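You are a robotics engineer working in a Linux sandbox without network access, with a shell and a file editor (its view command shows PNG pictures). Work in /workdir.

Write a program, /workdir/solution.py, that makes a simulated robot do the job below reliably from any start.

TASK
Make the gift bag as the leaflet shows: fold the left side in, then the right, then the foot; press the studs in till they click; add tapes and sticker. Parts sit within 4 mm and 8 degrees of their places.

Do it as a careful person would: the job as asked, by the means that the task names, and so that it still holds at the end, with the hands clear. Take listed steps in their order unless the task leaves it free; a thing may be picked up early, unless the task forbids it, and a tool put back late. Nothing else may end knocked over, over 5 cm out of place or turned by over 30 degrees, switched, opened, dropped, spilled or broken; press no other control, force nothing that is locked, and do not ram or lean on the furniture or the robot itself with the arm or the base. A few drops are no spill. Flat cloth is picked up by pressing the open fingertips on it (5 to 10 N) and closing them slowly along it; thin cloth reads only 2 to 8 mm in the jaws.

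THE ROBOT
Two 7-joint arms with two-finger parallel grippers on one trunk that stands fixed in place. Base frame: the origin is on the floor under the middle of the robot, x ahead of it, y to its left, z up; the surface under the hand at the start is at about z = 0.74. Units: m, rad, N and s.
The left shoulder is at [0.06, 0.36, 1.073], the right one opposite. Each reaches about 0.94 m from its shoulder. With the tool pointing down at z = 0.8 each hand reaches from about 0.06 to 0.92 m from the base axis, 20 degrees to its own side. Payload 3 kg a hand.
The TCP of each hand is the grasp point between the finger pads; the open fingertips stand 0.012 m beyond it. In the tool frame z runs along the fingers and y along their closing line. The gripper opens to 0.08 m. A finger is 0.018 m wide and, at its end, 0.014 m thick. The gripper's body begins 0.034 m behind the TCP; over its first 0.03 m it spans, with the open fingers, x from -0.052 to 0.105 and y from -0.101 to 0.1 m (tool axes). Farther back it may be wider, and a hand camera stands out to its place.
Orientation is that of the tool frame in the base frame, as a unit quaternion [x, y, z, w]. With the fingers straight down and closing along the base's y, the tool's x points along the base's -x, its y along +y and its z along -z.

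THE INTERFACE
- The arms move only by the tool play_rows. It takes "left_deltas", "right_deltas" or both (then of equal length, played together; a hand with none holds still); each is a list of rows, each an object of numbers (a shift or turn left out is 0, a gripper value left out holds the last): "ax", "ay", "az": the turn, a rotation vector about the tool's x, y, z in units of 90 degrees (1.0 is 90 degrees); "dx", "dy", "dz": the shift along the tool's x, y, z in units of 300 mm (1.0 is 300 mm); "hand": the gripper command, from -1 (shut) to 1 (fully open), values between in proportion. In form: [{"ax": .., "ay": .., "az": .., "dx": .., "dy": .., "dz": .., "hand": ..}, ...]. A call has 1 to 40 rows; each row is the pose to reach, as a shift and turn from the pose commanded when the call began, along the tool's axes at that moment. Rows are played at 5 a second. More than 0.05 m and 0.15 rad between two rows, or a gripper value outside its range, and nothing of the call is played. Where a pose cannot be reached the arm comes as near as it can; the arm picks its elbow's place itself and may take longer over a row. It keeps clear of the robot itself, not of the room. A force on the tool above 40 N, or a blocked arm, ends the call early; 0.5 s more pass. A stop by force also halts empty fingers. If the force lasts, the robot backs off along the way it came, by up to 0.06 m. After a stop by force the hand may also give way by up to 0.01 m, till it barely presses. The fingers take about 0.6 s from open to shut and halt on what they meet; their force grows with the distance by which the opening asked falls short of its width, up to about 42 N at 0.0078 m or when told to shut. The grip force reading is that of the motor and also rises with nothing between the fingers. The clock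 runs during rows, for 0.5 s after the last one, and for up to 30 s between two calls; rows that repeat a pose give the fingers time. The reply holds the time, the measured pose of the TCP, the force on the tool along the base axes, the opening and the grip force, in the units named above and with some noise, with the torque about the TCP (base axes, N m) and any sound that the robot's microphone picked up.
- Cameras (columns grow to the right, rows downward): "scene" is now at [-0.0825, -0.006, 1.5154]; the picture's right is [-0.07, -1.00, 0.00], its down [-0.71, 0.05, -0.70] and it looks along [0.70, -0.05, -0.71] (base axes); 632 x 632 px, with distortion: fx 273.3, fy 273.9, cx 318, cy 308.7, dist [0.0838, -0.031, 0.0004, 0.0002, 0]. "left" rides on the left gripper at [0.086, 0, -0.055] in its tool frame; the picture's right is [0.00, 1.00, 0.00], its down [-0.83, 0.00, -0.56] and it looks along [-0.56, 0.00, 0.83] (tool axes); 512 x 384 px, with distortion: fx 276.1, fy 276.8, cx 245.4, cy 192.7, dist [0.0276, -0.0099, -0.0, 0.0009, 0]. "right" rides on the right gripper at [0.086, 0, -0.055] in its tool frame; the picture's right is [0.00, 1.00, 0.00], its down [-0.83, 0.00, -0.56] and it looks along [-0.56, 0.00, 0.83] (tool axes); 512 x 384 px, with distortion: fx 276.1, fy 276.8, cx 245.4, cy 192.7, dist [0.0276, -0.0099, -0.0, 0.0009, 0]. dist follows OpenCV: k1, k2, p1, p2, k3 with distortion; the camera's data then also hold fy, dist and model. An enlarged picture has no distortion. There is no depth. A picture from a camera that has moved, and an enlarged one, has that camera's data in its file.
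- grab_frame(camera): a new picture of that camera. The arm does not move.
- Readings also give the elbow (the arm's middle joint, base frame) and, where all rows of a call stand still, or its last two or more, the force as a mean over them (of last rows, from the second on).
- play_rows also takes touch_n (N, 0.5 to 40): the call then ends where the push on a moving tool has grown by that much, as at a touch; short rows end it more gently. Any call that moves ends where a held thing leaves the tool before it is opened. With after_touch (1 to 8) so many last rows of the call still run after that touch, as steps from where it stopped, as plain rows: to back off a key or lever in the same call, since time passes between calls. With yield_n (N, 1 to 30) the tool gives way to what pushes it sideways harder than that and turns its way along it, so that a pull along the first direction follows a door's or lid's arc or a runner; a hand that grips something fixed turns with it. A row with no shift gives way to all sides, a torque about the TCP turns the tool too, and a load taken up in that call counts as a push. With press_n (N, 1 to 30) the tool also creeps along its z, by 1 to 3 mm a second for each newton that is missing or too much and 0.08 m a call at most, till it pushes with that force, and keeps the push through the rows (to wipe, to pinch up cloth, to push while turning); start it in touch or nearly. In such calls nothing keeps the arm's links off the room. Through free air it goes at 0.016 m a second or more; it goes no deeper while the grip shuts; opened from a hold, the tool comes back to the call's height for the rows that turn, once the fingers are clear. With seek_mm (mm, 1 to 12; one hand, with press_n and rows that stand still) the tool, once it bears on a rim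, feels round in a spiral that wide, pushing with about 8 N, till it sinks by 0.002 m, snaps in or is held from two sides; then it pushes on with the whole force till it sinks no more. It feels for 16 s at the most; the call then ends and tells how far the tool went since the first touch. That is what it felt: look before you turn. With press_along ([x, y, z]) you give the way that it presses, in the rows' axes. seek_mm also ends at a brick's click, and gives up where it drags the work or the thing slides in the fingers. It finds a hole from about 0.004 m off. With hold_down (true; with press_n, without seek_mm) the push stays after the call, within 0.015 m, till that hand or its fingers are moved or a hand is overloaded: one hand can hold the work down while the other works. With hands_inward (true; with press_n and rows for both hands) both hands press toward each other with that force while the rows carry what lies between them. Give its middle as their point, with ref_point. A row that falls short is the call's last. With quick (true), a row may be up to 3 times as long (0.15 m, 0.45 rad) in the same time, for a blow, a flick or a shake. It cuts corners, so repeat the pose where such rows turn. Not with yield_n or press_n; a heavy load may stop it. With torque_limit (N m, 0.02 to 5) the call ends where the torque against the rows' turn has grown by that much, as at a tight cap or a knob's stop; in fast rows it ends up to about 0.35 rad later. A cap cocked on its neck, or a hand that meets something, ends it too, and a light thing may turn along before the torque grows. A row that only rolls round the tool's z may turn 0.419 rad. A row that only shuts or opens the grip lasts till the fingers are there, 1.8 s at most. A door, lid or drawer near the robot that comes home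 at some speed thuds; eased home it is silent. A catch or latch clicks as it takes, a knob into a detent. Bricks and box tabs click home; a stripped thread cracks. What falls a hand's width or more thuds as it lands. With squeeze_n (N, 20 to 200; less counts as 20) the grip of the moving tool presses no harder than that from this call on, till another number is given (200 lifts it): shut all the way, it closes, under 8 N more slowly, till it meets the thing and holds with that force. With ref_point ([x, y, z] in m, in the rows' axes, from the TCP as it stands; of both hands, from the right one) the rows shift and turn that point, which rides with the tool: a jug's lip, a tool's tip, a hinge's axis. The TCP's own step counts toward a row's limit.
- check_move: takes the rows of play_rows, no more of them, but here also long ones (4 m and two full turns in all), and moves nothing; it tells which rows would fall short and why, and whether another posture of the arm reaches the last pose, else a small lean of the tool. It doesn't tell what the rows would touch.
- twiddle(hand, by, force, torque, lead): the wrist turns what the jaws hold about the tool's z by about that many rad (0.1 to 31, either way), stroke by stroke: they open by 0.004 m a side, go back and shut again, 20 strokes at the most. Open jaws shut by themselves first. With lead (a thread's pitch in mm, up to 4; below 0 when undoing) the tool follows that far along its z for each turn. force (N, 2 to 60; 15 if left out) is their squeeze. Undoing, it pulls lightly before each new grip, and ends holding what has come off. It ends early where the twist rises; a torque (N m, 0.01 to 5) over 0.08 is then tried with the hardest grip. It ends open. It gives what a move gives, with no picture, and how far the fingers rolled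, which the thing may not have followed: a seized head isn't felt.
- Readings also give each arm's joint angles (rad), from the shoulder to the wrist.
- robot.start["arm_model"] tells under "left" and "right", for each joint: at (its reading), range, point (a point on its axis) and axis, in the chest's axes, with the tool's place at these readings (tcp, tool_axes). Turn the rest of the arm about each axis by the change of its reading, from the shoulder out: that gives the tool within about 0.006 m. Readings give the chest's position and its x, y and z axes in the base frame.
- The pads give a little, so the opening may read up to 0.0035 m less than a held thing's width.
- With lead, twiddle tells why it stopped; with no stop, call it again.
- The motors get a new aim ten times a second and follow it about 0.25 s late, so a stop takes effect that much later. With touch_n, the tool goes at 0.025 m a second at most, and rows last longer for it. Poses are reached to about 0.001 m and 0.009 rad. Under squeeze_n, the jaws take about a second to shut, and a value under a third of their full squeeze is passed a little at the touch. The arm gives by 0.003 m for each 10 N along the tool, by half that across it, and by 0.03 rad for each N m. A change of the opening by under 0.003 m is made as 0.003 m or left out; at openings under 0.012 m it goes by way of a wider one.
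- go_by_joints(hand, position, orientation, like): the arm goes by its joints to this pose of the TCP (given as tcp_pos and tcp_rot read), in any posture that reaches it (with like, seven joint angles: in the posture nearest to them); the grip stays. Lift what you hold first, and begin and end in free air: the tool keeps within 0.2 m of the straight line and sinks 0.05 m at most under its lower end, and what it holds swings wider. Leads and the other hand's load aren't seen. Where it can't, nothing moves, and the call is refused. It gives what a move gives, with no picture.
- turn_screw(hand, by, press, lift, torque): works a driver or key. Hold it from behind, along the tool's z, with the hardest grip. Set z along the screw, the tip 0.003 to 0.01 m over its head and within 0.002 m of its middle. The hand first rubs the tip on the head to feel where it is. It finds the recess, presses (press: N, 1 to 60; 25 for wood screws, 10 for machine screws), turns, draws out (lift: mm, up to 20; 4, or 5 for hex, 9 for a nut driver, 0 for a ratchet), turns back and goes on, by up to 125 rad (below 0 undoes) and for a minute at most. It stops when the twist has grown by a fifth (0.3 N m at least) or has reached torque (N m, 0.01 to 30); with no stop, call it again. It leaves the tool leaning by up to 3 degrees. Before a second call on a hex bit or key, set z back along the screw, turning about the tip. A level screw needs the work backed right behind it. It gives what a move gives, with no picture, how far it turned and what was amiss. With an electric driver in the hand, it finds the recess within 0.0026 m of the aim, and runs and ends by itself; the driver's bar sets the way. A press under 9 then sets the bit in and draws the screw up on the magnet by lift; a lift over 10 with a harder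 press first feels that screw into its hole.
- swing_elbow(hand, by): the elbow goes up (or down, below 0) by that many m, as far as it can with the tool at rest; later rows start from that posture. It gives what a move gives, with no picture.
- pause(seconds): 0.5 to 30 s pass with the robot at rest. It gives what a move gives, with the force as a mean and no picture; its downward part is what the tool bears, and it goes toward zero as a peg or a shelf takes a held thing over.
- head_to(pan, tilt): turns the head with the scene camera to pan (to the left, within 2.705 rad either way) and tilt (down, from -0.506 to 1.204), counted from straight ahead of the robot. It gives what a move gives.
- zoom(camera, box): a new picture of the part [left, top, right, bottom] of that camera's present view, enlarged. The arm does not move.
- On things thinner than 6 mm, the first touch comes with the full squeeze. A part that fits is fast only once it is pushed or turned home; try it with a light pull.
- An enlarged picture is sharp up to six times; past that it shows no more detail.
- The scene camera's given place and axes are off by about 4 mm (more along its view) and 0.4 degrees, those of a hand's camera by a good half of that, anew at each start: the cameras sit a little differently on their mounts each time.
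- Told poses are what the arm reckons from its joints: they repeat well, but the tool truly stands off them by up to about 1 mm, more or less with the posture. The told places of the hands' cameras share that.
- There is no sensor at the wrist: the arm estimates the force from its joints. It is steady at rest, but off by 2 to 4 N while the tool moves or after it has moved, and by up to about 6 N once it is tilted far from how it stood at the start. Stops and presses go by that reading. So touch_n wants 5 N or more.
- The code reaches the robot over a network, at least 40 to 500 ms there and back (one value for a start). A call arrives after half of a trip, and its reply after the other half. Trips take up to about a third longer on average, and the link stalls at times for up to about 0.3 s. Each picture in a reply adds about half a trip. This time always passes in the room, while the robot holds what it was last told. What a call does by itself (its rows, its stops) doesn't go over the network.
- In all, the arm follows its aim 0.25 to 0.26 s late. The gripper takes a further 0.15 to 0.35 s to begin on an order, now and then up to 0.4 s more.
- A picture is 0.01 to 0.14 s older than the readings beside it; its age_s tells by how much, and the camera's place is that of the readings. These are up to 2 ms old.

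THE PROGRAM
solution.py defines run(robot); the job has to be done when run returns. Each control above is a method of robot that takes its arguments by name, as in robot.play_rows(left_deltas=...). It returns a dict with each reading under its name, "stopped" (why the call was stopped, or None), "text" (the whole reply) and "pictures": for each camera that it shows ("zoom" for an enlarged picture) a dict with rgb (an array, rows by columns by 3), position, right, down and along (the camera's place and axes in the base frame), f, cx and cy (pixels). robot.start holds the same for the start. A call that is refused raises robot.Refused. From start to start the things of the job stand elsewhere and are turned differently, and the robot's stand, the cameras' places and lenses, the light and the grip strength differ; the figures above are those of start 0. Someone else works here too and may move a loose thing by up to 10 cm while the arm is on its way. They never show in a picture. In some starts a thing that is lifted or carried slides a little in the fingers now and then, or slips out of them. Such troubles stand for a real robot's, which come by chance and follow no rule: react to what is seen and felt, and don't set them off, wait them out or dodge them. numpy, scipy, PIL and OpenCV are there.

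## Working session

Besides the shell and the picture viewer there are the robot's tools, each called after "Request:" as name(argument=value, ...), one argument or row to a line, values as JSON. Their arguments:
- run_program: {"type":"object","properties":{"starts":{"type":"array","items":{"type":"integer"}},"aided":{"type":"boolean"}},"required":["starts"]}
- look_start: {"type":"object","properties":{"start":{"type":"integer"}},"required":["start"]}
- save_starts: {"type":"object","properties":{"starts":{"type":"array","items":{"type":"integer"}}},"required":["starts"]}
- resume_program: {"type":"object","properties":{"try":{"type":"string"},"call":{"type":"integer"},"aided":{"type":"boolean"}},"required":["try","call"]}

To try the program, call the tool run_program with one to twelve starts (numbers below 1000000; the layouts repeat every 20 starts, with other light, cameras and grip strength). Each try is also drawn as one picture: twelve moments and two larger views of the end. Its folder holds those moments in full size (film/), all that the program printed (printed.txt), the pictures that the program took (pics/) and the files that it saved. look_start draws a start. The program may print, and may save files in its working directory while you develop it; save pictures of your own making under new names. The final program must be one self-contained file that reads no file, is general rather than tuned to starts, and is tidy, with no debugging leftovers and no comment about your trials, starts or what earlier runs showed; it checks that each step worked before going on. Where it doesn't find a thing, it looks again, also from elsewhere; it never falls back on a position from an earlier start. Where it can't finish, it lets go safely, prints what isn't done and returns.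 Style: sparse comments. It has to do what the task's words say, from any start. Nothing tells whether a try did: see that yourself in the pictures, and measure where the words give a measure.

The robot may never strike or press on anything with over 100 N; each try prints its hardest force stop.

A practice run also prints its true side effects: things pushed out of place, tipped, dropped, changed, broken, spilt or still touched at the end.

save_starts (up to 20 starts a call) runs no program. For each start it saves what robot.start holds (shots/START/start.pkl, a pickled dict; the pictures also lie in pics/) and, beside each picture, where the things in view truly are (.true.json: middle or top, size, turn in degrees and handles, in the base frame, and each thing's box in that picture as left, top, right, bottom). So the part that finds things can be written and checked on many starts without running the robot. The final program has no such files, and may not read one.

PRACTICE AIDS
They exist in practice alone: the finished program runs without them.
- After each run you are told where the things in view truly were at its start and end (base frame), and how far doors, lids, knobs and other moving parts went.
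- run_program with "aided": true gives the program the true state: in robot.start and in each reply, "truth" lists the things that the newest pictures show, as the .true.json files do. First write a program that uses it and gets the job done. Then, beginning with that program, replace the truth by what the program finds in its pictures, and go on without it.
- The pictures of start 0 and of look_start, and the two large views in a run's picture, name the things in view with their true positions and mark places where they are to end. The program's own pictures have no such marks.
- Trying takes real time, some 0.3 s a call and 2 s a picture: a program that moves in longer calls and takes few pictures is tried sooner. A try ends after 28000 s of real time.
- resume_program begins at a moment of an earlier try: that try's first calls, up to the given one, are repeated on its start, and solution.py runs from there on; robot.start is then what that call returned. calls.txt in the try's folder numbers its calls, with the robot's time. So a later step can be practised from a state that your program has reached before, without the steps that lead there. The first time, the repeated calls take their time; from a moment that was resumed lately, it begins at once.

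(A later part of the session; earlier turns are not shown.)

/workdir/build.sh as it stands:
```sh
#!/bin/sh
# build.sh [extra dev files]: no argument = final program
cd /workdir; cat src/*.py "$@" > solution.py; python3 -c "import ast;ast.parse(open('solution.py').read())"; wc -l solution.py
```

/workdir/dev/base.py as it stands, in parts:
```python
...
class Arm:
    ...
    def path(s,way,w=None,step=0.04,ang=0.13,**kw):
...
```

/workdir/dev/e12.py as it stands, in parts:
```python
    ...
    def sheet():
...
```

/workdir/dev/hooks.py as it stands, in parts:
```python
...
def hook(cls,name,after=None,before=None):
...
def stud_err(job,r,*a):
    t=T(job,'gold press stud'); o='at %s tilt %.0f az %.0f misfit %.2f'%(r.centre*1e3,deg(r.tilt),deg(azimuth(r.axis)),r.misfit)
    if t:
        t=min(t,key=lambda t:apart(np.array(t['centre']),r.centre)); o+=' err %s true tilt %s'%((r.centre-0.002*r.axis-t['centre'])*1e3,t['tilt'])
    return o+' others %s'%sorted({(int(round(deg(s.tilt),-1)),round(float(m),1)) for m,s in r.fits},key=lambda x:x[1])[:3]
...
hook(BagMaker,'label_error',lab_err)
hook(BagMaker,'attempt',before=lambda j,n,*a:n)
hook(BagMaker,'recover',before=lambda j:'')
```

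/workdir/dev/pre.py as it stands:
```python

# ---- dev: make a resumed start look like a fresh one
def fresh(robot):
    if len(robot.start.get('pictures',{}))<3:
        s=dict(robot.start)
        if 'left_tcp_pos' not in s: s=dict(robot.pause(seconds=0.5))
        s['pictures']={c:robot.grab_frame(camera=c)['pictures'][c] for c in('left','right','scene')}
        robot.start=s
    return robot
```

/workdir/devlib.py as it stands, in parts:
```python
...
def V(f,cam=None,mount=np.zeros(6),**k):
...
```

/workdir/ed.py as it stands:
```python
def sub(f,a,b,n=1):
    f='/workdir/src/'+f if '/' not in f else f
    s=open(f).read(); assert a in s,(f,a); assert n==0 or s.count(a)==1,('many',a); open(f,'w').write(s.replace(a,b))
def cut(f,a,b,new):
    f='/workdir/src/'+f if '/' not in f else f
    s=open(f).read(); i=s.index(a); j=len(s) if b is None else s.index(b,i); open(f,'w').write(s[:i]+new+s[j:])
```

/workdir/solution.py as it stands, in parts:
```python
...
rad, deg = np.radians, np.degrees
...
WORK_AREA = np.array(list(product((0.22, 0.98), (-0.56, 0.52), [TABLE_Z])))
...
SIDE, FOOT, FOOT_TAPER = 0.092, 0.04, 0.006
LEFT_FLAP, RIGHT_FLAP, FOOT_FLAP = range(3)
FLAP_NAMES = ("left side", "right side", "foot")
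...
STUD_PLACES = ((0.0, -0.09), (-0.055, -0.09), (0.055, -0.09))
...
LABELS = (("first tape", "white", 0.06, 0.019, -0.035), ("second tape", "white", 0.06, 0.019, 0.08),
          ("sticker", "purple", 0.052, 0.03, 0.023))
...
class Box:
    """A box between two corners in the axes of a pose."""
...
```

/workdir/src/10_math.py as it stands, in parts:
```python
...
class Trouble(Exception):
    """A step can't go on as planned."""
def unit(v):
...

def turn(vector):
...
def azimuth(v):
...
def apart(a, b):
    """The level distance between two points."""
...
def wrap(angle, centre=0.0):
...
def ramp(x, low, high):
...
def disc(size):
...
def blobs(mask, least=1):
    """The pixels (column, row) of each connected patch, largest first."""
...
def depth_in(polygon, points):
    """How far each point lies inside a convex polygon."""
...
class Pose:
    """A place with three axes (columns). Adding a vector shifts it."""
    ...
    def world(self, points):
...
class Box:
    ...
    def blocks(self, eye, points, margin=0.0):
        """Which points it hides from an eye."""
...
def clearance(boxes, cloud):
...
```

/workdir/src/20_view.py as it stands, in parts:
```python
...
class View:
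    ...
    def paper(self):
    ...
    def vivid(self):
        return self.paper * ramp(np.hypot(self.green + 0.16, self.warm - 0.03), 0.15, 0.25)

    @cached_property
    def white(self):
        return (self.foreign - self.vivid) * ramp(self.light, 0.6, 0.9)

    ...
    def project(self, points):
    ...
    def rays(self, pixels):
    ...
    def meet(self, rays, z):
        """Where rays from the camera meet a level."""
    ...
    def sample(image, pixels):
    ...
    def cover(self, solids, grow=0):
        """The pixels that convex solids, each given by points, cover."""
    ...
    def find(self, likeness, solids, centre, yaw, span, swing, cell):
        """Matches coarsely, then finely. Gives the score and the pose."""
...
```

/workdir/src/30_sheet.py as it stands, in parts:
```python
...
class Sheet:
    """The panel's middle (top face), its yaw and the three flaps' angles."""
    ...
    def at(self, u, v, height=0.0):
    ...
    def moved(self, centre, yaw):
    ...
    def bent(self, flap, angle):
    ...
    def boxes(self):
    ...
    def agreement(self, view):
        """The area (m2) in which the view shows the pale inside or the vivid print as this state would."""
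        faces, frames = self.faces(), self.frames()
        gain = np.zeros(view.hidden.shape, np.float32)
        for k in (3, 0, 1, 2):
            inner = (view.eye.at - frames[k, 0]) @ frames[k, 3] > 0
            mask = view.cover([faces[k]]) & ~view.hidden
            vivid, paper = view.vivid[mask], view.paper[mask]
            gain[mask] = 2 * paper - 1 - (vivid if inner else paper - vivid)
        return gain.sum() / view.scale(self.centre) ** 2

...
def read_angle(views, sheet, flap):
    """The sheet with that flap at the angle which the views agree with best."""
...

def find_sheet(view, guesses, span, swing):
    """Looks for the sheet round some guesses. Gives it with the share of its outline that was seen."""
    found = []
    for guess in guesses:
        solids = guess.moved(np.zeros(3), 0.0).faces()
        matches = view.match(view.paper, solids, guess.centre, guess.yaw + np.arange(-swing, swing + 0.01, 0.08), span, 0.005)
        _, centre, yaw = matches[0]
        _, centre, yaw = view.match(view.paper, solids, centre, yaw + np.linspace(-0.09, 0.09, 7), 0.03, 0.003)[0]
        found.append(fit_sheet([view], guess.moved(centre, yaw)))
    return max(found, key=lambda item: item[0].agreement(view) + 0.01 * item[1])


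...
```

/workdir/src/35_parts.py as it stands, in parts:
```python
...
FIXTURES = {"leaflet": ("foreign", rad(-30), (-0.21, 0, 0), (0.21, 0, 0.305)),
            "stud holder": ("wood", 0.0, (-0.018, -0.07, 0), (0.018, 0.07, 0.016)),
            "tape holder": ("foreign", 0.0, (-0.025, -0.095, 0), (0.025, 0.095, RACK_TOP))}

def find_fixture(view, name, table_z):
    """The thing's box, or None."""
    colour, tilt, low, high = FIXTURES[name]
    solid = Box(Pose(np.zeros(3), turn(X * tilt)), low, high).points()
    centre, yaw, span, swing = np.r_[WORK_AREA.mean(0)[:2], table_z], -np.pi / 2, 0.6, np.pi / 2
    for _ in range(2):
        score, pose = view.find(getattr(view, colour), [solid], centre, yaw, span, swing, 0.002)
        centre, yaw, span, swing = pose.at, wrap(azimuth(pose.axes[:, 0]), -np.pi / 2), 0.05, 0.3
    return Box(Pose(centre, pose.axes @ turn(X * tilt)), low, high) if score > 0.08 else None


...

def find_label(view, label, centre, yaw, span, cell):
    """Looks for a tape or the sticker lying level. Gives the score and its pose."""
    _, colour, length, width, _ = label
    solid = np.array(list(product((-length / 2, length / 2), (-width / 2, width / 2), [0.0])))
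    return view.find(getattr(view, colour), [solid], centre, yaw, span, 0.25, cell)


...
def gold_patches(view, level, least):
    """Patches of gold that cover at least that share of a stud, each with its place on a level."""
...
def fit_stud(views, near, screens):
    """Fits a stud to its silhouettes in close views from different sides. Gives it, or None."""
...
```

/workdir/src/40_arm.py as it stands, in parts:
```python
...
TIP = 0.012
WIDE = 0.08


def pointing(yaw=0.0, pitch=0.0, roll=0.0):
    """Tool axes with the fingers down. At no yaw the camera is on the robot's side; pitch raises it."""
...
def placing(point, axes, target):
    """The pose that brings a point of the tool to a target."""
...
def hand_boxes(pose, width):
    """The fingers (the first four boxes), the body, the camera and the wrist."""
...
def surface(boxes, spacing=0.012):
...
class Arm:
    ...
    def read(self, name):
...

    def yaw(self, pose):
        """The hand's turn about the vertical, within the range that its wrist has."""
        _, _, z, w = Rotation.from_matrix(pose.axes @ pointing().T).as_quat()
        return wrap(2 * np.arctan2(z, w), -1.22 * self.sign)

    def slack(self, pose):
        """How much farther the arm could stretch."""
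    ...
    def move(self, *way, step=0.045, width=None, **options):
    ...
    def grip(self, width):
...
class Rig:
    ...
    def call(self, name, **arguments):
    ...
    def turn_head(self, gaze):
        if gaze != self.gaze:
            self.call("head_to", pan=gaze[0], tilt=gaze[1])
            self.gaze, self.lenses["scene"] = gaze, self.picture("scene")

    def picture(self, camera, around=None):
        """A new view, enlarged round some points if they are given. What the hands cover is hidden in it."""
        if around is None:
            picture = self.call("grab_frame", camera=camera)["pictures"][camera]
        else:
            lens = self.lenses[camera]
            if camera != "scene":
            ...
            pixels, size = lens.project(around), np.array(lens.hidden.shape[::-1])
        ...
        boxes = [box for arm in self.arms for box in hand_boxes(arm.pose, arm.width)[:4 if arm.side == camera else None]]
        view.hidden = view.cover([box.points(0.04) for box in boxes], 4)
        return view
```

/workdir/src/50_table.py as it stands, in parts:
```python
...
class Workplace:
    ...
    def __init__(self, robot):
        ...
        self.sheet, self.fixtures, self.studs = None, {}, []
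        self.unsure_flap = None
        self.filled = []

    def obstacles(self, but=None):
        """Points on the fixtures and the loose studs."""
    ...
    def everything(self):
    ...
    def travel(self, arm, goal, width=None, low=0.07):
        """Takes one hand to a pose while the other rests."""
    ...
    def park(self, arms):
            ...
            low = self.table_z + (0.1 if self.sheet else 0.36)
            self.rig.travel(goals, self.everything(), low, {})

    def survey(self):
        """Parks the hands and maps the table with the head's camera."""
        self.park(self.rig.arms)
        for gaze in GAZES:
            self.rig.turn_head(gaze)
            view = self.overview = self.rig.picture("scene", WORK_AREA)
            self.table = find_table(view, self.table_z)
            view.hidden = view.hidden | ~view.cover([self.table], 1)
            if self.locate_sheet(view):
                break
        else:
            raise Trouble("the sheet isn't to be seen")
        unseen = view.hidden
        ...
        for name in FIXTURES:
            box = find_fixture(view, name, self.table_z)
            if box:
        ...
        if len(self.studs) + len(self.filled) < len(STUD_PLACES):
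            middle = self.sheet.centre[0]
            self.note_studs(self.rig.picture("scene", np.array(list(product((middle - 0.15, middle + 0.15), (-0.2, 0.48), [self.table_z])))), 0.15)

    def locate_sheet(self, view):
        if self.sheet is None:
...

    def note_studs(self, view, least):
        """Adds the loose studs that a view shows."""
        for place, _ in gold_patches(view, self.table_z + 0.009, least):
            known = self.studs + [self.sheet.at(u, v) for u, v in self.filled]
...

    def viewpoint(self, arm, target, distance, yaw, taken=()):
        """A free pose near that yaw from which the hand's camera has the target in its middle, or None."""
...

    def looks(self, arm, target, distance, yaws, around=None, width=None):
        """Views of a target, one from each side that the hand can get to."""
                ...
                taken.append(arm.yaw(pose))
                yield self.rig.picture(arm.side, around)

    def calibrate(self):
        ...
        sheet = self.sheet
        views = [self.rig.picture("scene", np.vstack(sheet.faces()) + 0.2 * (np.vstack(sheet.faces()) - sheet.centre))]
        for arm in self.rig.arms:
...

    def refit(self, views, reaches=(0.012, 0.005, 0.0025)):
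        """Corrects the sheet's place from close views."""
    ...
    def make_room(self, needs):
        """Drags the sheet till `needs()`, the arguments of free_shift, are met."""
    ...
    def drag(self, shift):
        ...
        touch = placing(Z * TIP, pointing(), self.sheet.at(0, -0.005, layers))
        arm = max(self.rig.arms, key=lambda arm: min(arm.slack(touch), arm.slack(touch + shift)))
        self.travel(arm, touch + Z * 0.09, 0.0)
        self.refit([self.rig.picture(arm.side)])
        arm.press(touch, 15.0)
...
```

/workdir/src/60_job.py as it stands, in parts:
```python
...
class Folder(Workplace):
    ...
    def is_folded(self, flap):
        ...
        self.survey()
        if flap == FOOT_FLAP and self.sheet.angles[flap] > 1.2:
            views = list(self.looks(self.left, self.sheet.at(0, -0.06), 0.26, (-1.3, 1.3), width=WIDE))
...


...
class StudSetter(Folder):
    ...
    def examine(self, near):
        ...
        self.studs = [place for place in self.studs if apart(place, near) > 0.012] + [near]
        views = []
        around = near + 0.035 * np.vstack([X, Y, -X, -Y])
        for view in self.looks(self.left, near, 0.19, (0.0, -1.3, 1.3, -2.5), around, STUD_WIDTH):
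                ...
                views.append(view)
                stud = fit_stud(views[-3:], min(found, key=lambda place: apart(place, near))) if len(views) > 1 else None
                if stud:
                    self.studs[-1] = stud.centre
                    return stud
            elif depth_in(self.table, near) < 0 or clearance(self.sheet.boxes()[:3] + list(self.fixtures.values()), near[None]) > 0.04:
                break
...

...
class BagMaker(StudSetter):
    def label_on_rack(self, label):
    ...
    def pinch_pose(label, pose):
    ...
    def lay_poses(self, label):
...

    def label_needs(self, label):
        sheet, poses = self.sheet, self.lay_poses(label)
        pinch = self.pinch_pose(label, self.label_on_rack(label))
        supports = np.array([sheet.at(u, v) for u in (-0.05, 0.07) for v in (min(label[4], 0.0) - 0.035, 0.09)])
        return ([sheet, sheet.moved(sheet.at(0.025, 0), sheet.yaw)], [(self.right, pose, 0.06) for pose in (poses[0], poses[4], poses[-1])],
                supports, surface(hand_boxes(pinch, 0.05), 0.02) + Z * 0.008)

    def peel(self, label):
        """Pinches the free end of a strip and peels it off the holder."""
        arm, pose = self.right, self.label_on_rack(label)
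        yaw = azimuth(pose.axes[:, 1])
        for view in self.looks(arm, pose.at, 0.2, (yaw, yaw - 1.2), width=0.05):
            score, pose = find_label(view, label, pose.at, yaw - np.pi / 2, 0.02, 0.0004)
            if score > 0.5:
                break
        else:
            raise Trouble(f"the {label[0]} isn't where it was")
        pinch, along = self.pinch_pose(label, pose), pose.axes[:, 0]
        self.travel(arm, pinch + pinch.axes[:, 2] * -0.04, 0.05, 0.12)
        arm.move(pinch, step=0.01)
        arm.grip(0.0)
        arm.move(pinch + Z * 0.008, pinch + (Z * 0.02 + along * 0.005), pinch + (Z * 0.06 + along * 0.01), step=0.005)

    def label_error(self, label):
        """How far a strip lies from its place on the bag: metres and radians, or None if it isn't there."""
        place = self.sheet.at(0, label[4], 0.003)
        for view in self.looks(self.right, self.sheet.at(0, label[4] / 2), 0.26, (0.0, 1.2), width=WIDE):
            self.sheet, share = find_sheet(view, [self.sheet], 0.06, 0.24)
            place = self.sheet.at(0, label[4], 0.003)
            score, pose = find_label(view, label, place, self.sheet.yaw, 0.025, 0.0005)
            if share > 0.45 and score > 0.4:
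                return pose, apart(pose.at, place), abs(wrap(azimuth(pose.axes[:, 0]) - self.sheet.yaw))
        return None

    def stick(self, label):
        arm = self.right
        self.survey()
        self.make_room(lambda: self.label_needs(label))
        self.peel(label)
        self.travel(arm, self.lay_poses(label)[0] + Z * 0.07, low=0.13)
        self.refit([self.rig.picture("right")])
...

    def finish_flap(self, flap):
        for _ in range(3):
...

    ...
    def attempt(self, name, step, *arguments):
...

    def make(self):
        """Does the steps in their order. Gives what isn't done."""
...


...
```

View /tmp/a.png

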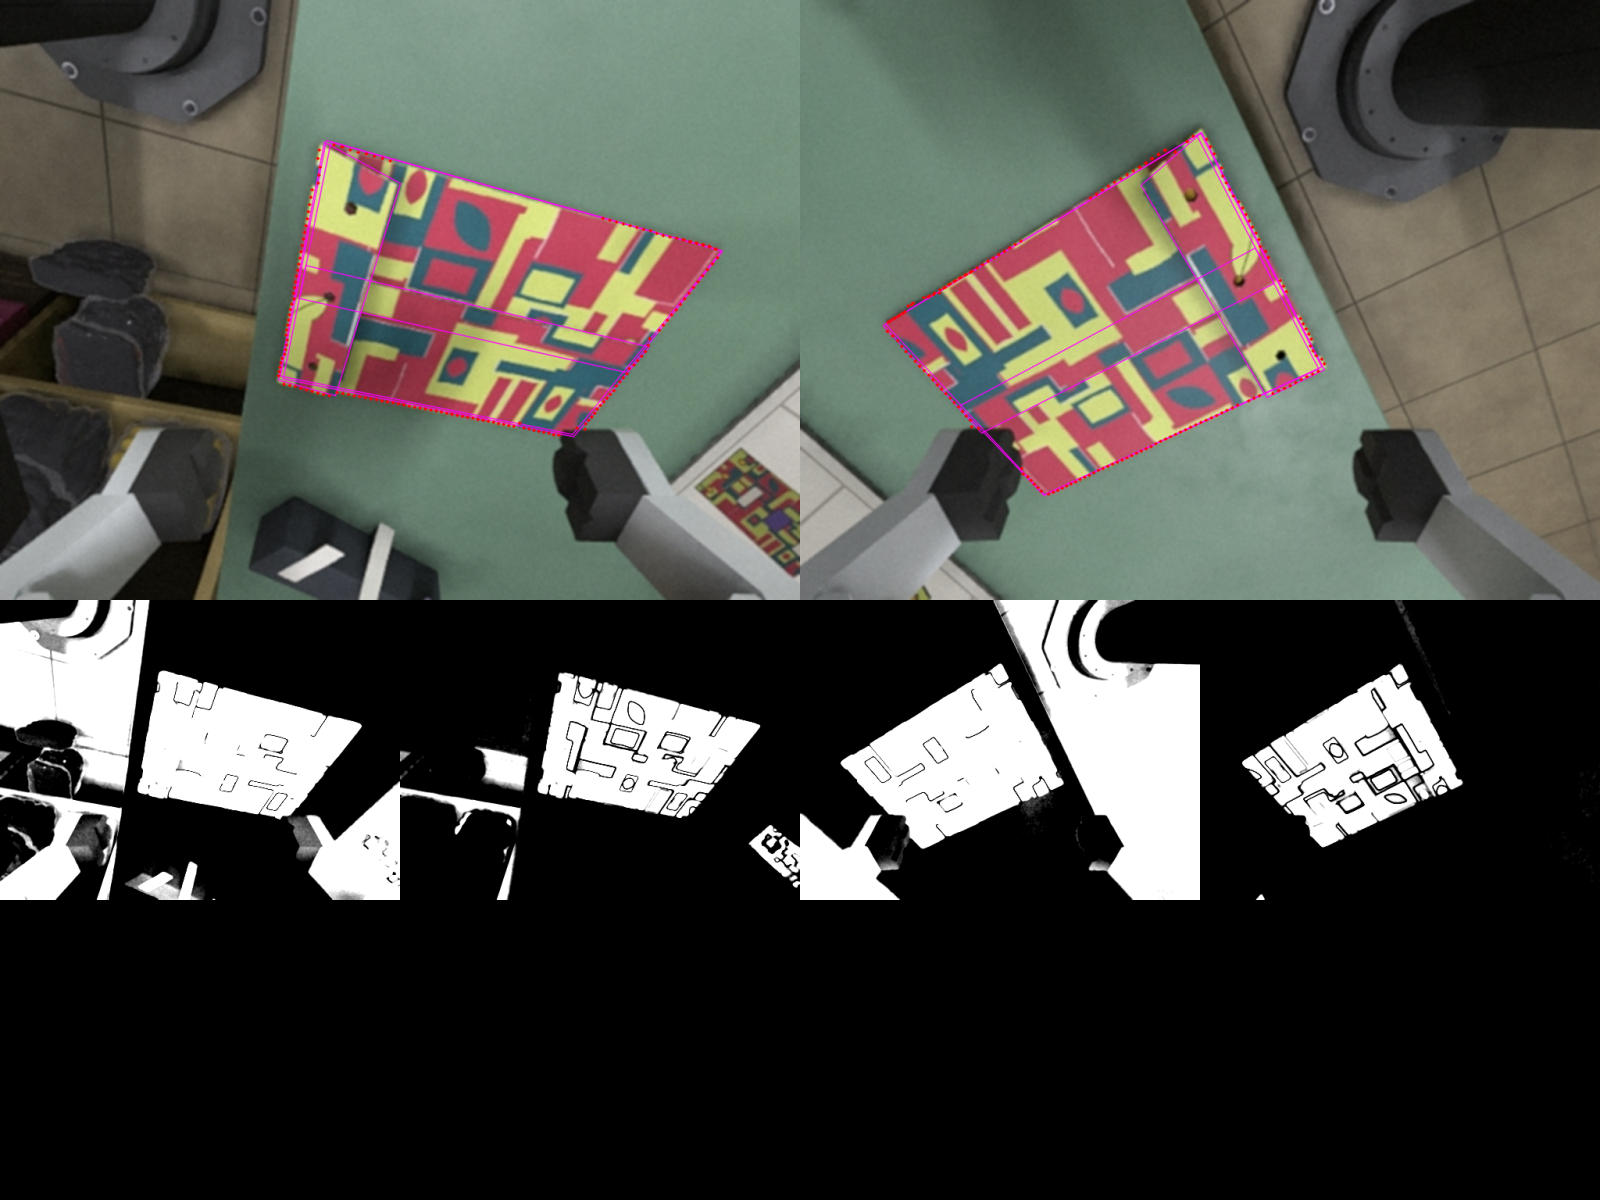

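```bash
cd /workdir; cat > /tmp/e.py <<'E'
from ed import *
# --- views
sub('20_view.py','''        return self.paper * ramp(np.hypot(self.green + 0.16, self.warm - 0.03), 0.15, 0.25)
''','''        vivid = self.paper * ramp(np.hypot(self.green + 0.16, self.warm - 0.03), 0.15, 0.25)
        return cv2.morphologyEx(vivid, cv2.MORPH_CLOSE, disc(3))
''')
sub('20_view.py','return (self.foreign - self.vivid) *','return np.maximum(self.foreign - self.vivid, 0) *')
sub('30_sheet.py','''            vivid, paper = view.vivid[mask], view.paper[mask]
            gain[mask] = 2 * paper - 1 - (vivid if inner else paper - vivid)
''','''            gain[mask] = 2 * view.paper[mask] - view.vivid[mask] - 1 if inner else 2 * view.vivid[mask] - 1
''')
sub('30_sheet.py','def find_sheet','''def foot_angle(views, sheet):
    """The angle at which two views show the same print on the foot's outer face, or None."""
    spots = np.array(list(product(np.linspace(0.012, FOOT - 0.003, 14), np.linspace(-0.07, 0.07, 80))))

    def likeness(angle):
        points = sheet.bent(FOOT_FLAP, angle).points(FOOT_FLAP, spots)
        prints = [view.sample(np.dstack([view.green, view.warm]), view.project(points)[None])[0] for view in views]
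        return unit((prints[0] - prints[0].mean(0)).ravel()) @ unit((prints[1] - prints[1].mean(0)).ravel())

    angle = max(rad(np.arange(80, 181, 2)), key=likeness)
    return angle if likeness(angle) > 0.6 else None


def find_sheet''')
# --- fixtures, table
cut('35_parts.py','def find_fixture','def find_label','''def find_fixture(view, name, table_z, last=None):
    """The thing's box, or None. It is sought near its last place if it has one."""
    colour, tilt, low, high = FIXTURES[name]
    solid = Box(Pose(np.zeros(3), turn(X * tilt)), low, high).points()
    centre, span = (WORK_AREA.mean(0), 0.6) if last is None else (last.pose.at, 0.14)
    centre, yaw, swing = np.r_[centre[:2], table_z], -np.pi / 2, np.pi / 2
    for _ in range(2):
        score, pose = view.find(getattr(view, colour), [solid], centre, yaw, span, swing, 0.002)
        centre, yaw, span, swing = pose.at, wrap(azimuth(pose.axes[:, 0]), -np.pi / 2), 0.05, 0.3
    return Box(Pose(centre, pose.axes @ turn(X * tilt)), low, high) if score > 0.08 else None


def find_table(view, table_z):
    """The outline of the table's top, as far as it is in view."""
    bare = ((view.foreign < 0.4) & (view.light > 0.45) & ~view.hidden).astype(np.uint8)
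    patches = blobs(cv2.morphologyEx(bare, cv2.MORPH_OPEN, disc(9)), 1500)
    if not patches:
        raise Trouble("the table isn't in view")
    hull = cv2.convexHull(np.vstack([patch for patch in patches if len(patch) > 0.2 * len(patches[0])]).astype(np.float32))
    outline = view.meet(view.rays(cv2.approxPolyDP(hull, 2.0, True)[:, 0]), table_z)
    # The near edge's face has the top's colour.
    return outline + X * 0.012 * (outline[:, :1] < outline[:, 0].min() + 0.08)


''')
# --- arms
sub('40_arm.py','WIDE = 0.08\n','WIDE = 0.08\nREST_JOINTS = (0.1, -0.59, -0.38, 2.52, -0.22, 1.18, -0.13)\n')
sub('40_arm.py','''    def yaw(self, pose):''','''    def links(self):
        """Points round the upper arm and round the forearm."""
        ball = 0.085 * np.array([unit(corner) for corner in product((-1, 0, 1), repeat=3)])
        joints = self.shoulder, np.array(self.read("elbow")), self.pose.world(-0.207 * Z)
        return [np.vstack([a + ball, b + ball]) for a, b in zip(joints, joints[1:])]

    def settle(self):
        """Brings the elbow of a resting arm back over its shoulder, out of the head's view."""
        if np.abs(np.subtract(self.read("joint angles"), REST_JOINTS)).max() > 0.45:
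            self.rig.call("go_by_joints", hand=self.side, position=self.rest.at.tolist(),
                          orientation=Rotation.from_matrix(self.rest.axes).as_quat().tolist(), like=list(REST_JOINTS))
            self.aim = self.pose

    def yaw(self, pose):''')
sub('40_arm.py','''        view.hidden = view.cover([box.points(0.04) for box in boxes], 4)
''','''        links = [link for arm in self.arms if arm.side != camera for link in arm.links()]
        view.hidden = view.cover([box.points(0.04) for box in boxes] + links, 4)
''')
sub('40_arm.py','What the hands cover is hidden','What the arms cover is hidden')
# --- table
sub('50_table.py','''            self.rig.travel(goals, self.everything(), low, {})
''','''            self.rig.travel(goals, self.everything(), low, {})
        for arm in goals:
            arm.settle()

    def picture(self, camera, around=None):
        """A view in which all that lies beyond the table is hidden."""
        view = self.rig.picture(camera, around)
        rim = np.vstack([np.linspace(a, b, 20) for a, b in zip(self.table, np.roll(self.table, 1, axis=0))])
        rows, columns = np.indices(view.hidden.shape)[:, ::4, ::4]
        ground = view.meet(view.rays(np.dstack([columns, rows]).astype(float)), self.table_z)
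        beyond = (depth_in(self.table, ground) < 0).reshape(rows.shape).astype(np.uint8)
        view.hidden |= cv2.resize(beyond, view.hidden.shape[::-1], interpolation=cv2.INTER_NEAREST) > 0
        return view
''')
sub('50_table.py','''        rim = np.vstack([np.linspace(a, b, 20) for a, b in zip(self.table, np.roll(self.table, 1, axis=0))])
''','')
sub('50_table.py','box = find_fixture(view, name, self.table_z)','box = find_fixture(view, name, self.table_z, self.fixtures.get(name))')
cut('50_table.py','''            middle = self.sheet.centre[0]''','    def locate_sheet','''            near_holder = list(product(self.sheet.centre[0] + np.array([-0.15, 0.15]), (-0.2, 0.48), [self.table_z]))
            self.note_studs(self.picture("scene", np.array(near_holder)), 0.15)

''')
cut('50_table.py','''        for place, _ in gold_patches(view, self.table_z + 0.009, least)''','    def viewpoint','''        printed = [box for name, box in self.fixtures.items() if name != "tape holder"]
        for place, _ in gold_patches(view, self.table_z + 0.009, least):
            known = self.studs + [self.sheet.at(u, v) for u, v in self.filled]
            if (depth_in(self.table, place) > 0 and all(apart(place, spot) > 0.015 for spot in known)
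                    and not any(box.blocks(view.eye.at, place[None], -0.002 * (box.low[1] < 0))[0] for box in printed)):
                self.studs.append(place)

''')
sub('50_table.py','yield self.rig.picture(arm.side, around)','yield self.picture(arm.side, around)')
sub('50_table.py','views = [self.rig.picture("scene", np','views = [self.picture("scene", np')
sub('50_table.py','self.refit([self.rig.picture(arm.side)])','self.refit([self.picture(arm.side)])')
sub('50_table.py','''        self.filled = []
''','''        self.filled = []
        self.carrying = {}
''')
sub('50_table.py','arm = max(self.rig.arms, key=lambda arm: min(arm.slack(touch), arm.slack(touch + shift)))','''arm = max((arm for arm in self.rig.arms if arm not in self.carrying),
                  key=lambda arm: min(arm.slack(touch), arm.slack(touch + shift)))''')
sub('60_job.py','self.rig.picture(','self.picture(',0)
cut('60_job.py','''        if flap == FOOT_FLAP and self.sheet.angles[flap] > 1.2''','''        self.unsure_flap = None
        return''','''        if flap == FOOT_FLAP and self.sheet.angles[flap] > 1.0:
            views = list(self.looks(self.left, self.sheet.at(0, -0.06), 0.26, (-0.9, 0.9), width=WIDE))
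            self.sheet = self.sheet.bent(flap, rad(166))
            self.refit(views)
            angle = foot_angle(views, self.sheet) if len(views) == 2 else None
            self.sheet = self.sheet.bent(flap, angle or rad(100))
''')
sub('60_job.py','''                stud = fit_stud(views[-3:], min(found, key=lambda place: apart(place, near))) if len(views) > 1 else None
''','''                place = min(found, key=lambda place: apart(place, near))
                stud = fit_stud(views[-3:], place, screens) if len(views) > 1 else None
''')
sub('60_job.py','''        views = []
        around = near''','''        views, screens = [], self.sheet.boxes()[:3] + list(self.fixtures.values())
        around = near''')
sub('60_job.py','clearance(self.sheet.boxes()[:3] + list(self.fixtures.values()), near[None])','clearance(screens, near[None])')
E
./py.sh /tmp/e.py
cat > /tmp/e.py <<'E'
from devlib import *
m=np.array([-0.49,-0.15,0.54,-1.23,-2.9,0.47])/1e3
t0=V('runs/028_start44/pics/009_left.png').tint
vs=[V(f'runs/028_start44/pics/{n}_left.png','left',m,tint=t0) for n in('184','186')]
sh=Sheet([.5195,-.0657,.741,rad(-90),rad(179),rad(179),rad(166)])
print(deg(foot_angle(vs,sh)))
ms=np.array([-2,-8,1,-3,-5,1])/1e3
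for n in ('180','208','235'):
    v=V(f'runs/028_start44/pics/{n}_zoom.png',mount=ms); v.hidden=~v.cover([find_table(v,.74)],1)
    s,sh_=find_sheet(v,[sh.bent(2,a) for a in (.56,1.8,2.55,3.05)],.13,.56); s=read_angle([v],s,2); print(s.state,sh_,find_table(v,.74)[:,:2].round(3).tolist())
E
./py.sh /tmp/e.py
```

```text
164.0
[ 0.522 -0.067  0.741 -1.557  3.142  3.142  2.339] 0.8173913043478261 [[0.405, -0.623], [0.398, -0.612], [0.4, 0.325], [0.407, 0.334], [0.879, 0.547], [0.929, 0.548], [0.937, 0.534], [0.936, -0.64], [0.927, -0.648], [0.471, -0.651]]
[ 0.522 -0.068  0.741 -1.558  3.142  3.142  1.047] 0.838150289017341 [[0.405, -0.623], [0.398, -0.612], [0.398, 0.401], [0.405, 0.41], [0.779, 0.549], [0.929, 0.548], [0.937, 0.539], [0.936, -0.638], [0.907, -0.649], [0.471, -0.651]]
[ 0.523 -0.069  0.741 -1.555  3.142  3.142  2.688] 0.8367346938775511 [[0.471, -0.651], [0.405, -0.623], [0.398, -0.612], [0.398, 0.512], [0.411, 0.532], [0.5, 0.552], [0.912, 0.548], [0.937, 0.534], [0.936, -0.638], [0.898, -0.649]]
```

```bash
cd /workdir; cat > /tmp/e.py <<'E'
from ed import *
sub('60_job.py','self.sheet.angles[flap] > 1.0:\n            views','self.sheet.angles[flap] > 0.85:\n            views')
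cut('60_job.py','    def label_needs','    def finish_flap','''    def label_needs(self, label):
        sheet, poses = self.sheet, self.lay_poses(label)
        supports = np.array([sheet.at(u, v) for u in (-0.05, 0.07) for v in (min(label[4], 0.0) - 0.035, 0.09)])
        needs = [[sheet, sheet.moved(sheet.at(0.025, 0), sheet.yaw)], [(self.right, poses[k], 0.06) for k in (0, 4, -1)], supports]
        if self.right not in self.carrying:
            needs.append(surface(hand_boxes(self.pinch_pose(label, self.label_on_rack(label)), 0.05), 0.02) + Z * 0.008)
        return needs

    def peel(self, label):
        """Pinches the free end of a strip and peels it off the holder."""
        self.survey()
        self.make_room(lambda: self.label_needs(label))
        arm, pose = self.right, self.label_on_rack(label)
        yaw = azimuth(pose.axes[:, 1])
        for view in self.looks(arm, pose.at, 0.2, (yaw, yaw - 1.2), width=0.05):
            score, pose = find_label(view, label, pose.at, yaw - np.pi / 2, 0.02, 0.0004)
            if score > 0.5:
                break
        else:
            raise Trouble(f"the {label[0]} isn't where it was")
        pinch, along = self.pinch_pose(label, pose), pose.axes[:, 0]
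        self.travel(arm, pinch + pinch.axes[:, 2] * -0.04, 0.05, 0.12)
        arm.move(pinch, step=0.01)
        arm.grip(0.0)
        self.carrying[arm] = label
        arm.move(pinch + Z * 0.008, pinch + (Z * 0.02 + along * 0.005), pinch + (Z * 0.06 + along * 0.01), step=0.005)

    def lay(self, label):
        """Sets the hanging end down and lays the rest of the strip after it."""
        arm = self.right
        if arm not in self.carrying:
            return
        self.make_room(lambda: self.label_needs(label))
        self.travel(arm, self.lay_poses(label)[0] + Z * 0.07, low=0.13)
        self.refit([self.picture("right")])
        poses = self.lay_poses(label)
        arm.move(poses[0] + Z * 0.01)
        arm.move(*poses[:5], step=0.004)
        arm.move(*poses[5:-1], step=0.003)
        arm.move(poses[-1] + Z * -0.004, step=0.002)
        del self.carrying[arm]
        arm.grip(0.016)
        arm.grip(0.06)
        arm.move(arm.aim + Z * 0.06, step=0.01)
        self.sheet = self.sheet.moved(self.sheet.at(0.02, 0), self.sheet.yaw)

    def label_error(self, label):
        """A strip's pose on the bag and how far it is from its place (m, rad), or None if it isn't there."""
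        for view in self.looks(self.right, self.sheet.at(0, label[4] / 2), 0.26, (0.0, 1.2), width=WIDE):
            sheet, share = find_sheet(view, [self.sheet], 0.06, 0.24)
            place = sheet.at(0, label[4], 0.003)
            score, pose = find_label(view, label, place, sheet.yaw, 0.025, 0.0005)
            if share > 0.45 and score > 0.4:
                self.sheet = sheet
                return pose, apart(pose.at, place), abs(wrap(azimuth(pose.axes[:, 0]) - sheet.yaw))
        return None

    def smooth(self, label):
        """Checks where a strip lies and presses it down all along."""
        arm, found = self.right, self.label_error(label)
        if found is None:
            raise Trouble(f"the {label[0]} isn't on the bag")
        pose, offset, twist = found
        spots = [placing(Z * TIP, pointing(azimuth(pose.axes[:, 1])), pose.world((part * label[2] / 3, 0, 0))) for part in (1, 0, -1)]
        self.travel(arm, spots[0] + Z * 0.03, 0.0)
        arm.move(*[spot + Z * height for spot in spots for height in (0.008, -0.004, -0.004, -0.004, 0.008)], step=0.004)
        arm.move(arm.aim + Z * 0.05)
        if offset > 0.004 or twist > rad(8):
            self.flaws.append(f"the {label[0]} lies {1000 * offset:.0f} mm and {deg(twist):.0f} degrees off")

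''')
cut('60_job.py','    def make(self)','def run','''    def steps(self):
        yield "finding the sheet", self.calibrate
        for flap, name in enumerate(FLAP_NAMES):
            yield f"folding the {name}", self.finish_flap, flap
        for k, place in enumerate(STUD_PLACES):
            yield f"setting stud {k + 1}", self.set_stud, place
        for label, (verb, step) in product(LABELS, (("taking", self.peel), ("laying", self.lay), ("smoothing", self.smooth))):
            yield f"{verb} the {label[0]}", step, label

    def make(self):
        """Does the steps in their order. Gives what isn't done."""
        steps = list(self.steps())
        while steps and self.attempt(*steps[0]):
            steps.pop(0)
        self.attempt("parking", self.park, self.rig.arms)
        return self.flaws + [step[0] for step in steps]


''')
sub('50_table.py','''        self.filled = []
        self.carrying = {}
''','''        self.filled, self.carrying, self.flaws = [], {}, []
''')
sub('dev/hooks.py','''hook(BagMaker,'attempt',before=lambda j,n,*a:n)''','''def dump(j,n):
    if j.sheet is not None:
        L=lambda a:np.asarray(a).tolist()
        st=dict(step=n,call=j.rig.n,mounts={k:L(v) for k,v in j.rig.mounts.items()},tints={k:L(v) for k,v in j.rig.tints.items()},sheet=L(j.sheet.state),table=L(j.table),table_z=float(j.table_z),
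            filled=j.filled,studs=[L(s) for s in j.studs],fixtures={k:(L(b.pose.at),L(b.pose.axes),L(b.low),L(b.high)) for k,b in j.fixtures.items()},carrying={a.side:l for a,l in j.carrying.items() if isinstance(l,tuple)},gaze=j.rig.gaze,aims=[(L(a.aim.at),L(a.aim.axes)) for a in j.rig.arms])
        print(repr(st),file=open('states.txt','a'))
    return n
hook(BagMaker,'attempt',before=lambda j,n,*a:dump(j,n))''')
sub('dev/hooks.py',"misfit %.2f'%(r.centre*1e3,deg(r.tilt),deg(azimuth(r.axis)),r.misfit)","misfit %.2f %s'%(r.centre*1e3,deg(r.tilt),deg(azimuth(r.axis)),r.misfit,r.crisp)")
E
./py.sh /tmp/e.py
cat > resume.py <<'E'
# resume.py TRY 'step name' [extra files]: builds a dev solution that goes on from that step; prints the call to resume at
import sys,glob,os
d=glob.glob('/workdir/runs/%s*'%sys.argv[1])[0]
st=[s for s in map(eval,open(d+'/states.txt')) if sys.argv[2] in s['step']][0]
open('/tmp/res.py','w').write(open('/workdir/dev/pre.py').read()+'''
ST=%r
def restore(robot):
    j=BagMaker(fresh(robot)); A=np.array
    j.rig.mounts={k:A(v) for k,v in ST['mounts'].items()}; j.rig.tints={k:A(v) for k,v in ST['tints'].items()}; j.rig.gaze=ST['gaze']; j.rig.n=ST['call']+3
    j.sheet=Sheet(ST['sheet']); j.table=A(ST['table']); j.table_z=ST['table_z']; j.filled=ST['filled']; j.studs=[A(s) for s in ST['studs']]
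    j.fixtures={k:Box(Pose(a,b),A(c),A(d)) for k,(a,b,c,d) in ST['fixtures'].items()}; j.carrying={getattr(j,k):v for k,v in ST['carrying'].items()}
    for a,p in zip(j.rig.arms,ST['aims']): a.aim=Pose(*p)
    S=list(j.steps()); S=S[[s[0] for s in S].index(ST['step']):]; j.steps=lambda:S
    return j
def run(robot): print(restore(robot).make())
'''%st)
os.system('/workdir/build.sh dev/hooks.py /tmp/res.py '+' '.join(sys.argv[3:])); print(os.path.basename(d),st['call'])
E
./build.sh dev/hooks.py
```

```text
1570 solution.py
```

Request:
run_program(
  starts=[64,41],
  aided=true,
)

```text
start 64: the program ran to its end; ended at 454 s after 237 calls; force stops 0; side effects: none; picture: runs/031_start64/film.png
truly, at the start (base frame, m): printed sheet middle [0.562, 0.043, 0.74], turned -88.0 degrees; white tape strip middle [0.464, -0.299, 0.785], turned -120.0 degrees; white tape strip middle [0.516, -0.329, 0.785], turned -120.0 degrees; purple sticker middle [0.573, -0.36, 0.786], turned -120.0 degrees; gold press stud middle [0.484, 0.315, 0.747], turned 121.0 degrees; gold press stud middle [0.643, 0.352, 0.747], turned 152.0 degrees; gold press stud middle [0.661, 0.234, 0.747], turned -44.0 degrees; stud holder middle [0.568, 0.29, 0.748], turned -90.0 degrees; printed sheet left flap middle [0.559, 0.166, 0.756], turned to 19.7 degrees (shut 180.0, open 0.0); printed sheet right flap middle [0.569, -0.081, 0.756], turned to 19.7 degrees (shut 180.0, open 0.0); leaflet middle [0.826, -0.001, 0.873], turned -90.0 degrees; printed sheet foot flap middle [0.435, 0.038, 0.751], turned to 32.0 degrees (shut 180.0, open 0.0); tape strip holder middle [0.51, -0.349, 0.762], turned -120.0 degrees
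truly, at the end (base frame, m): printed sheet middle [0.569, -0.042, 0.74], turned -88.0 degrees; white tape strip middle [0.534, -0.043, 0.744], turned -88.0 degrees; white tape strip middle [0.65, -0.042, 0.744], turned -88.0 degrees; purple sticker middle [0.594, -0.041, 0.744], turned -88.0 degrees; gold press stud middle [0.48, -0.045, 0.749], turned 137.0 degrees; gold press stud middle [0.479, 0.01, 0.749], turned 153.0 degrees; gold press stud middle [0.482, -0.1, 0.749], turned 32.0 degrees; tape strip holder middle [0.51, -0.349, 0.762], turned -120.0 degrees; stud holder middle [0.568, 0.29, 0.748], turned -90.0 degrees
truly, parts that move: printed sheet left flap turns from 180 (shut) to 0 (open) degrees: 19.7 at the start, 19.7 to 180.3 on the way, 179.6 at the end; printed sheet right flap turns from 180 (shut) to 0 (open) degrees: 19.7 at the start, 19.7 to 180.3 on the way, 179.7 at the end; printed sheet foot flap turns from 180 (shut) to 0 (open) degrees: 32 at the start, 32 to 180.3 on the way, 179.6 at the end
The gift bag is made.

start 41: the program ran to its end; ended at 849 s after 377 calls; force stops 0; side effects: press stud does not stay where it was left; picture: runs/031_start41/film.png
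truly, at the start (base frame, m): printed sheet middle [0.478, -0.086, 0.74], turned -92.0 degrees; white tape strip middle [0.453, -0.358, 0.785], turned -90.0 degrees; white tape strip middle [0.513, -0.358, 0.785], turned -90.0 degrees; purple sticker middle [0.578, -0.355, 0.786], turned -90.0 degrees; gold press stud middle [0.465, -0.026, 0.748], turned 18.0 degrees; printed sheet right flap middle [0.475, -0.21, 0.756], turned to 19.7 degrees (shut 180.0, open 0.0); tape strip holder middle [0.518, -0.378, 0.762], turned -90.0 degrees; printed sheet foot flap middle [0.35, -0.082, 0.751], turned to 32.0 degrees (shut 180.0, open 0.0); leaflet middle [0.723, -0.072, 0.873], turned -90.0 degrees; printed sheet left flap middle [0.484, 0.037, 0.756], turned to 19.7 degrees (shut 180.0, open 0.0); stud holder middle [0.468, 0.19, 0.748], turned -90.0 degrees
truly, at the end (base frame, m): printed sheet middle [0.481, -0.023, 0.74], turned -92.0 degrees; white tape strip middle [0.453, -0.358, 0.785], turned -90.0 degrees; white tape strip middle [0.513, -0.358, 0.785], turned -90.0 degrees; purple sticker middle [0.578, -0.355, 0.786], turned -90.0 degrees; gold press stud middle [0.394, 0.034, 0.749], turned -117.0 degrees; gold press stud middle [0.392, -0.021, 0.749], turned -164.0 degrees; tape strip holder middle [0.518, -0.378, 0.762], turned -90.0 degrees
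truly, parts that move: printed sheet right flap turns from 180 (shut) to 0 (open) degrees: 19.7 at the start, 19.7 to 180.3 on the way, 179.7 at the end; printed sheet foot flap turns from 180 (shut) to 0 (open) degrees: 32 at the start, 32 to 180.3 on the way, 179.6 at the end; printed sheet left flap turns from 180 (shut) to 0 (open) degrees: 19.7 at the start, 19.7 to 180.3 on the way, 179.6 at the end
folding the foot: the fingers missed the stud
setting stud 3: no loose stud is to be seen
setting stud 3: no loose stud is to be seen
setting stud 3: no loose stud is to be seen
setting stud 3: no loose stud is to be seen
setting stud 3: no loose stud is to be seen
Not done: setting stud 3; taking the first tape; laying the first tape; smoothing the first tape; taking the second tape; laying the second tape; smoothing the second tape; taking the sticker; laying the sticker; smoothing the sticker
```

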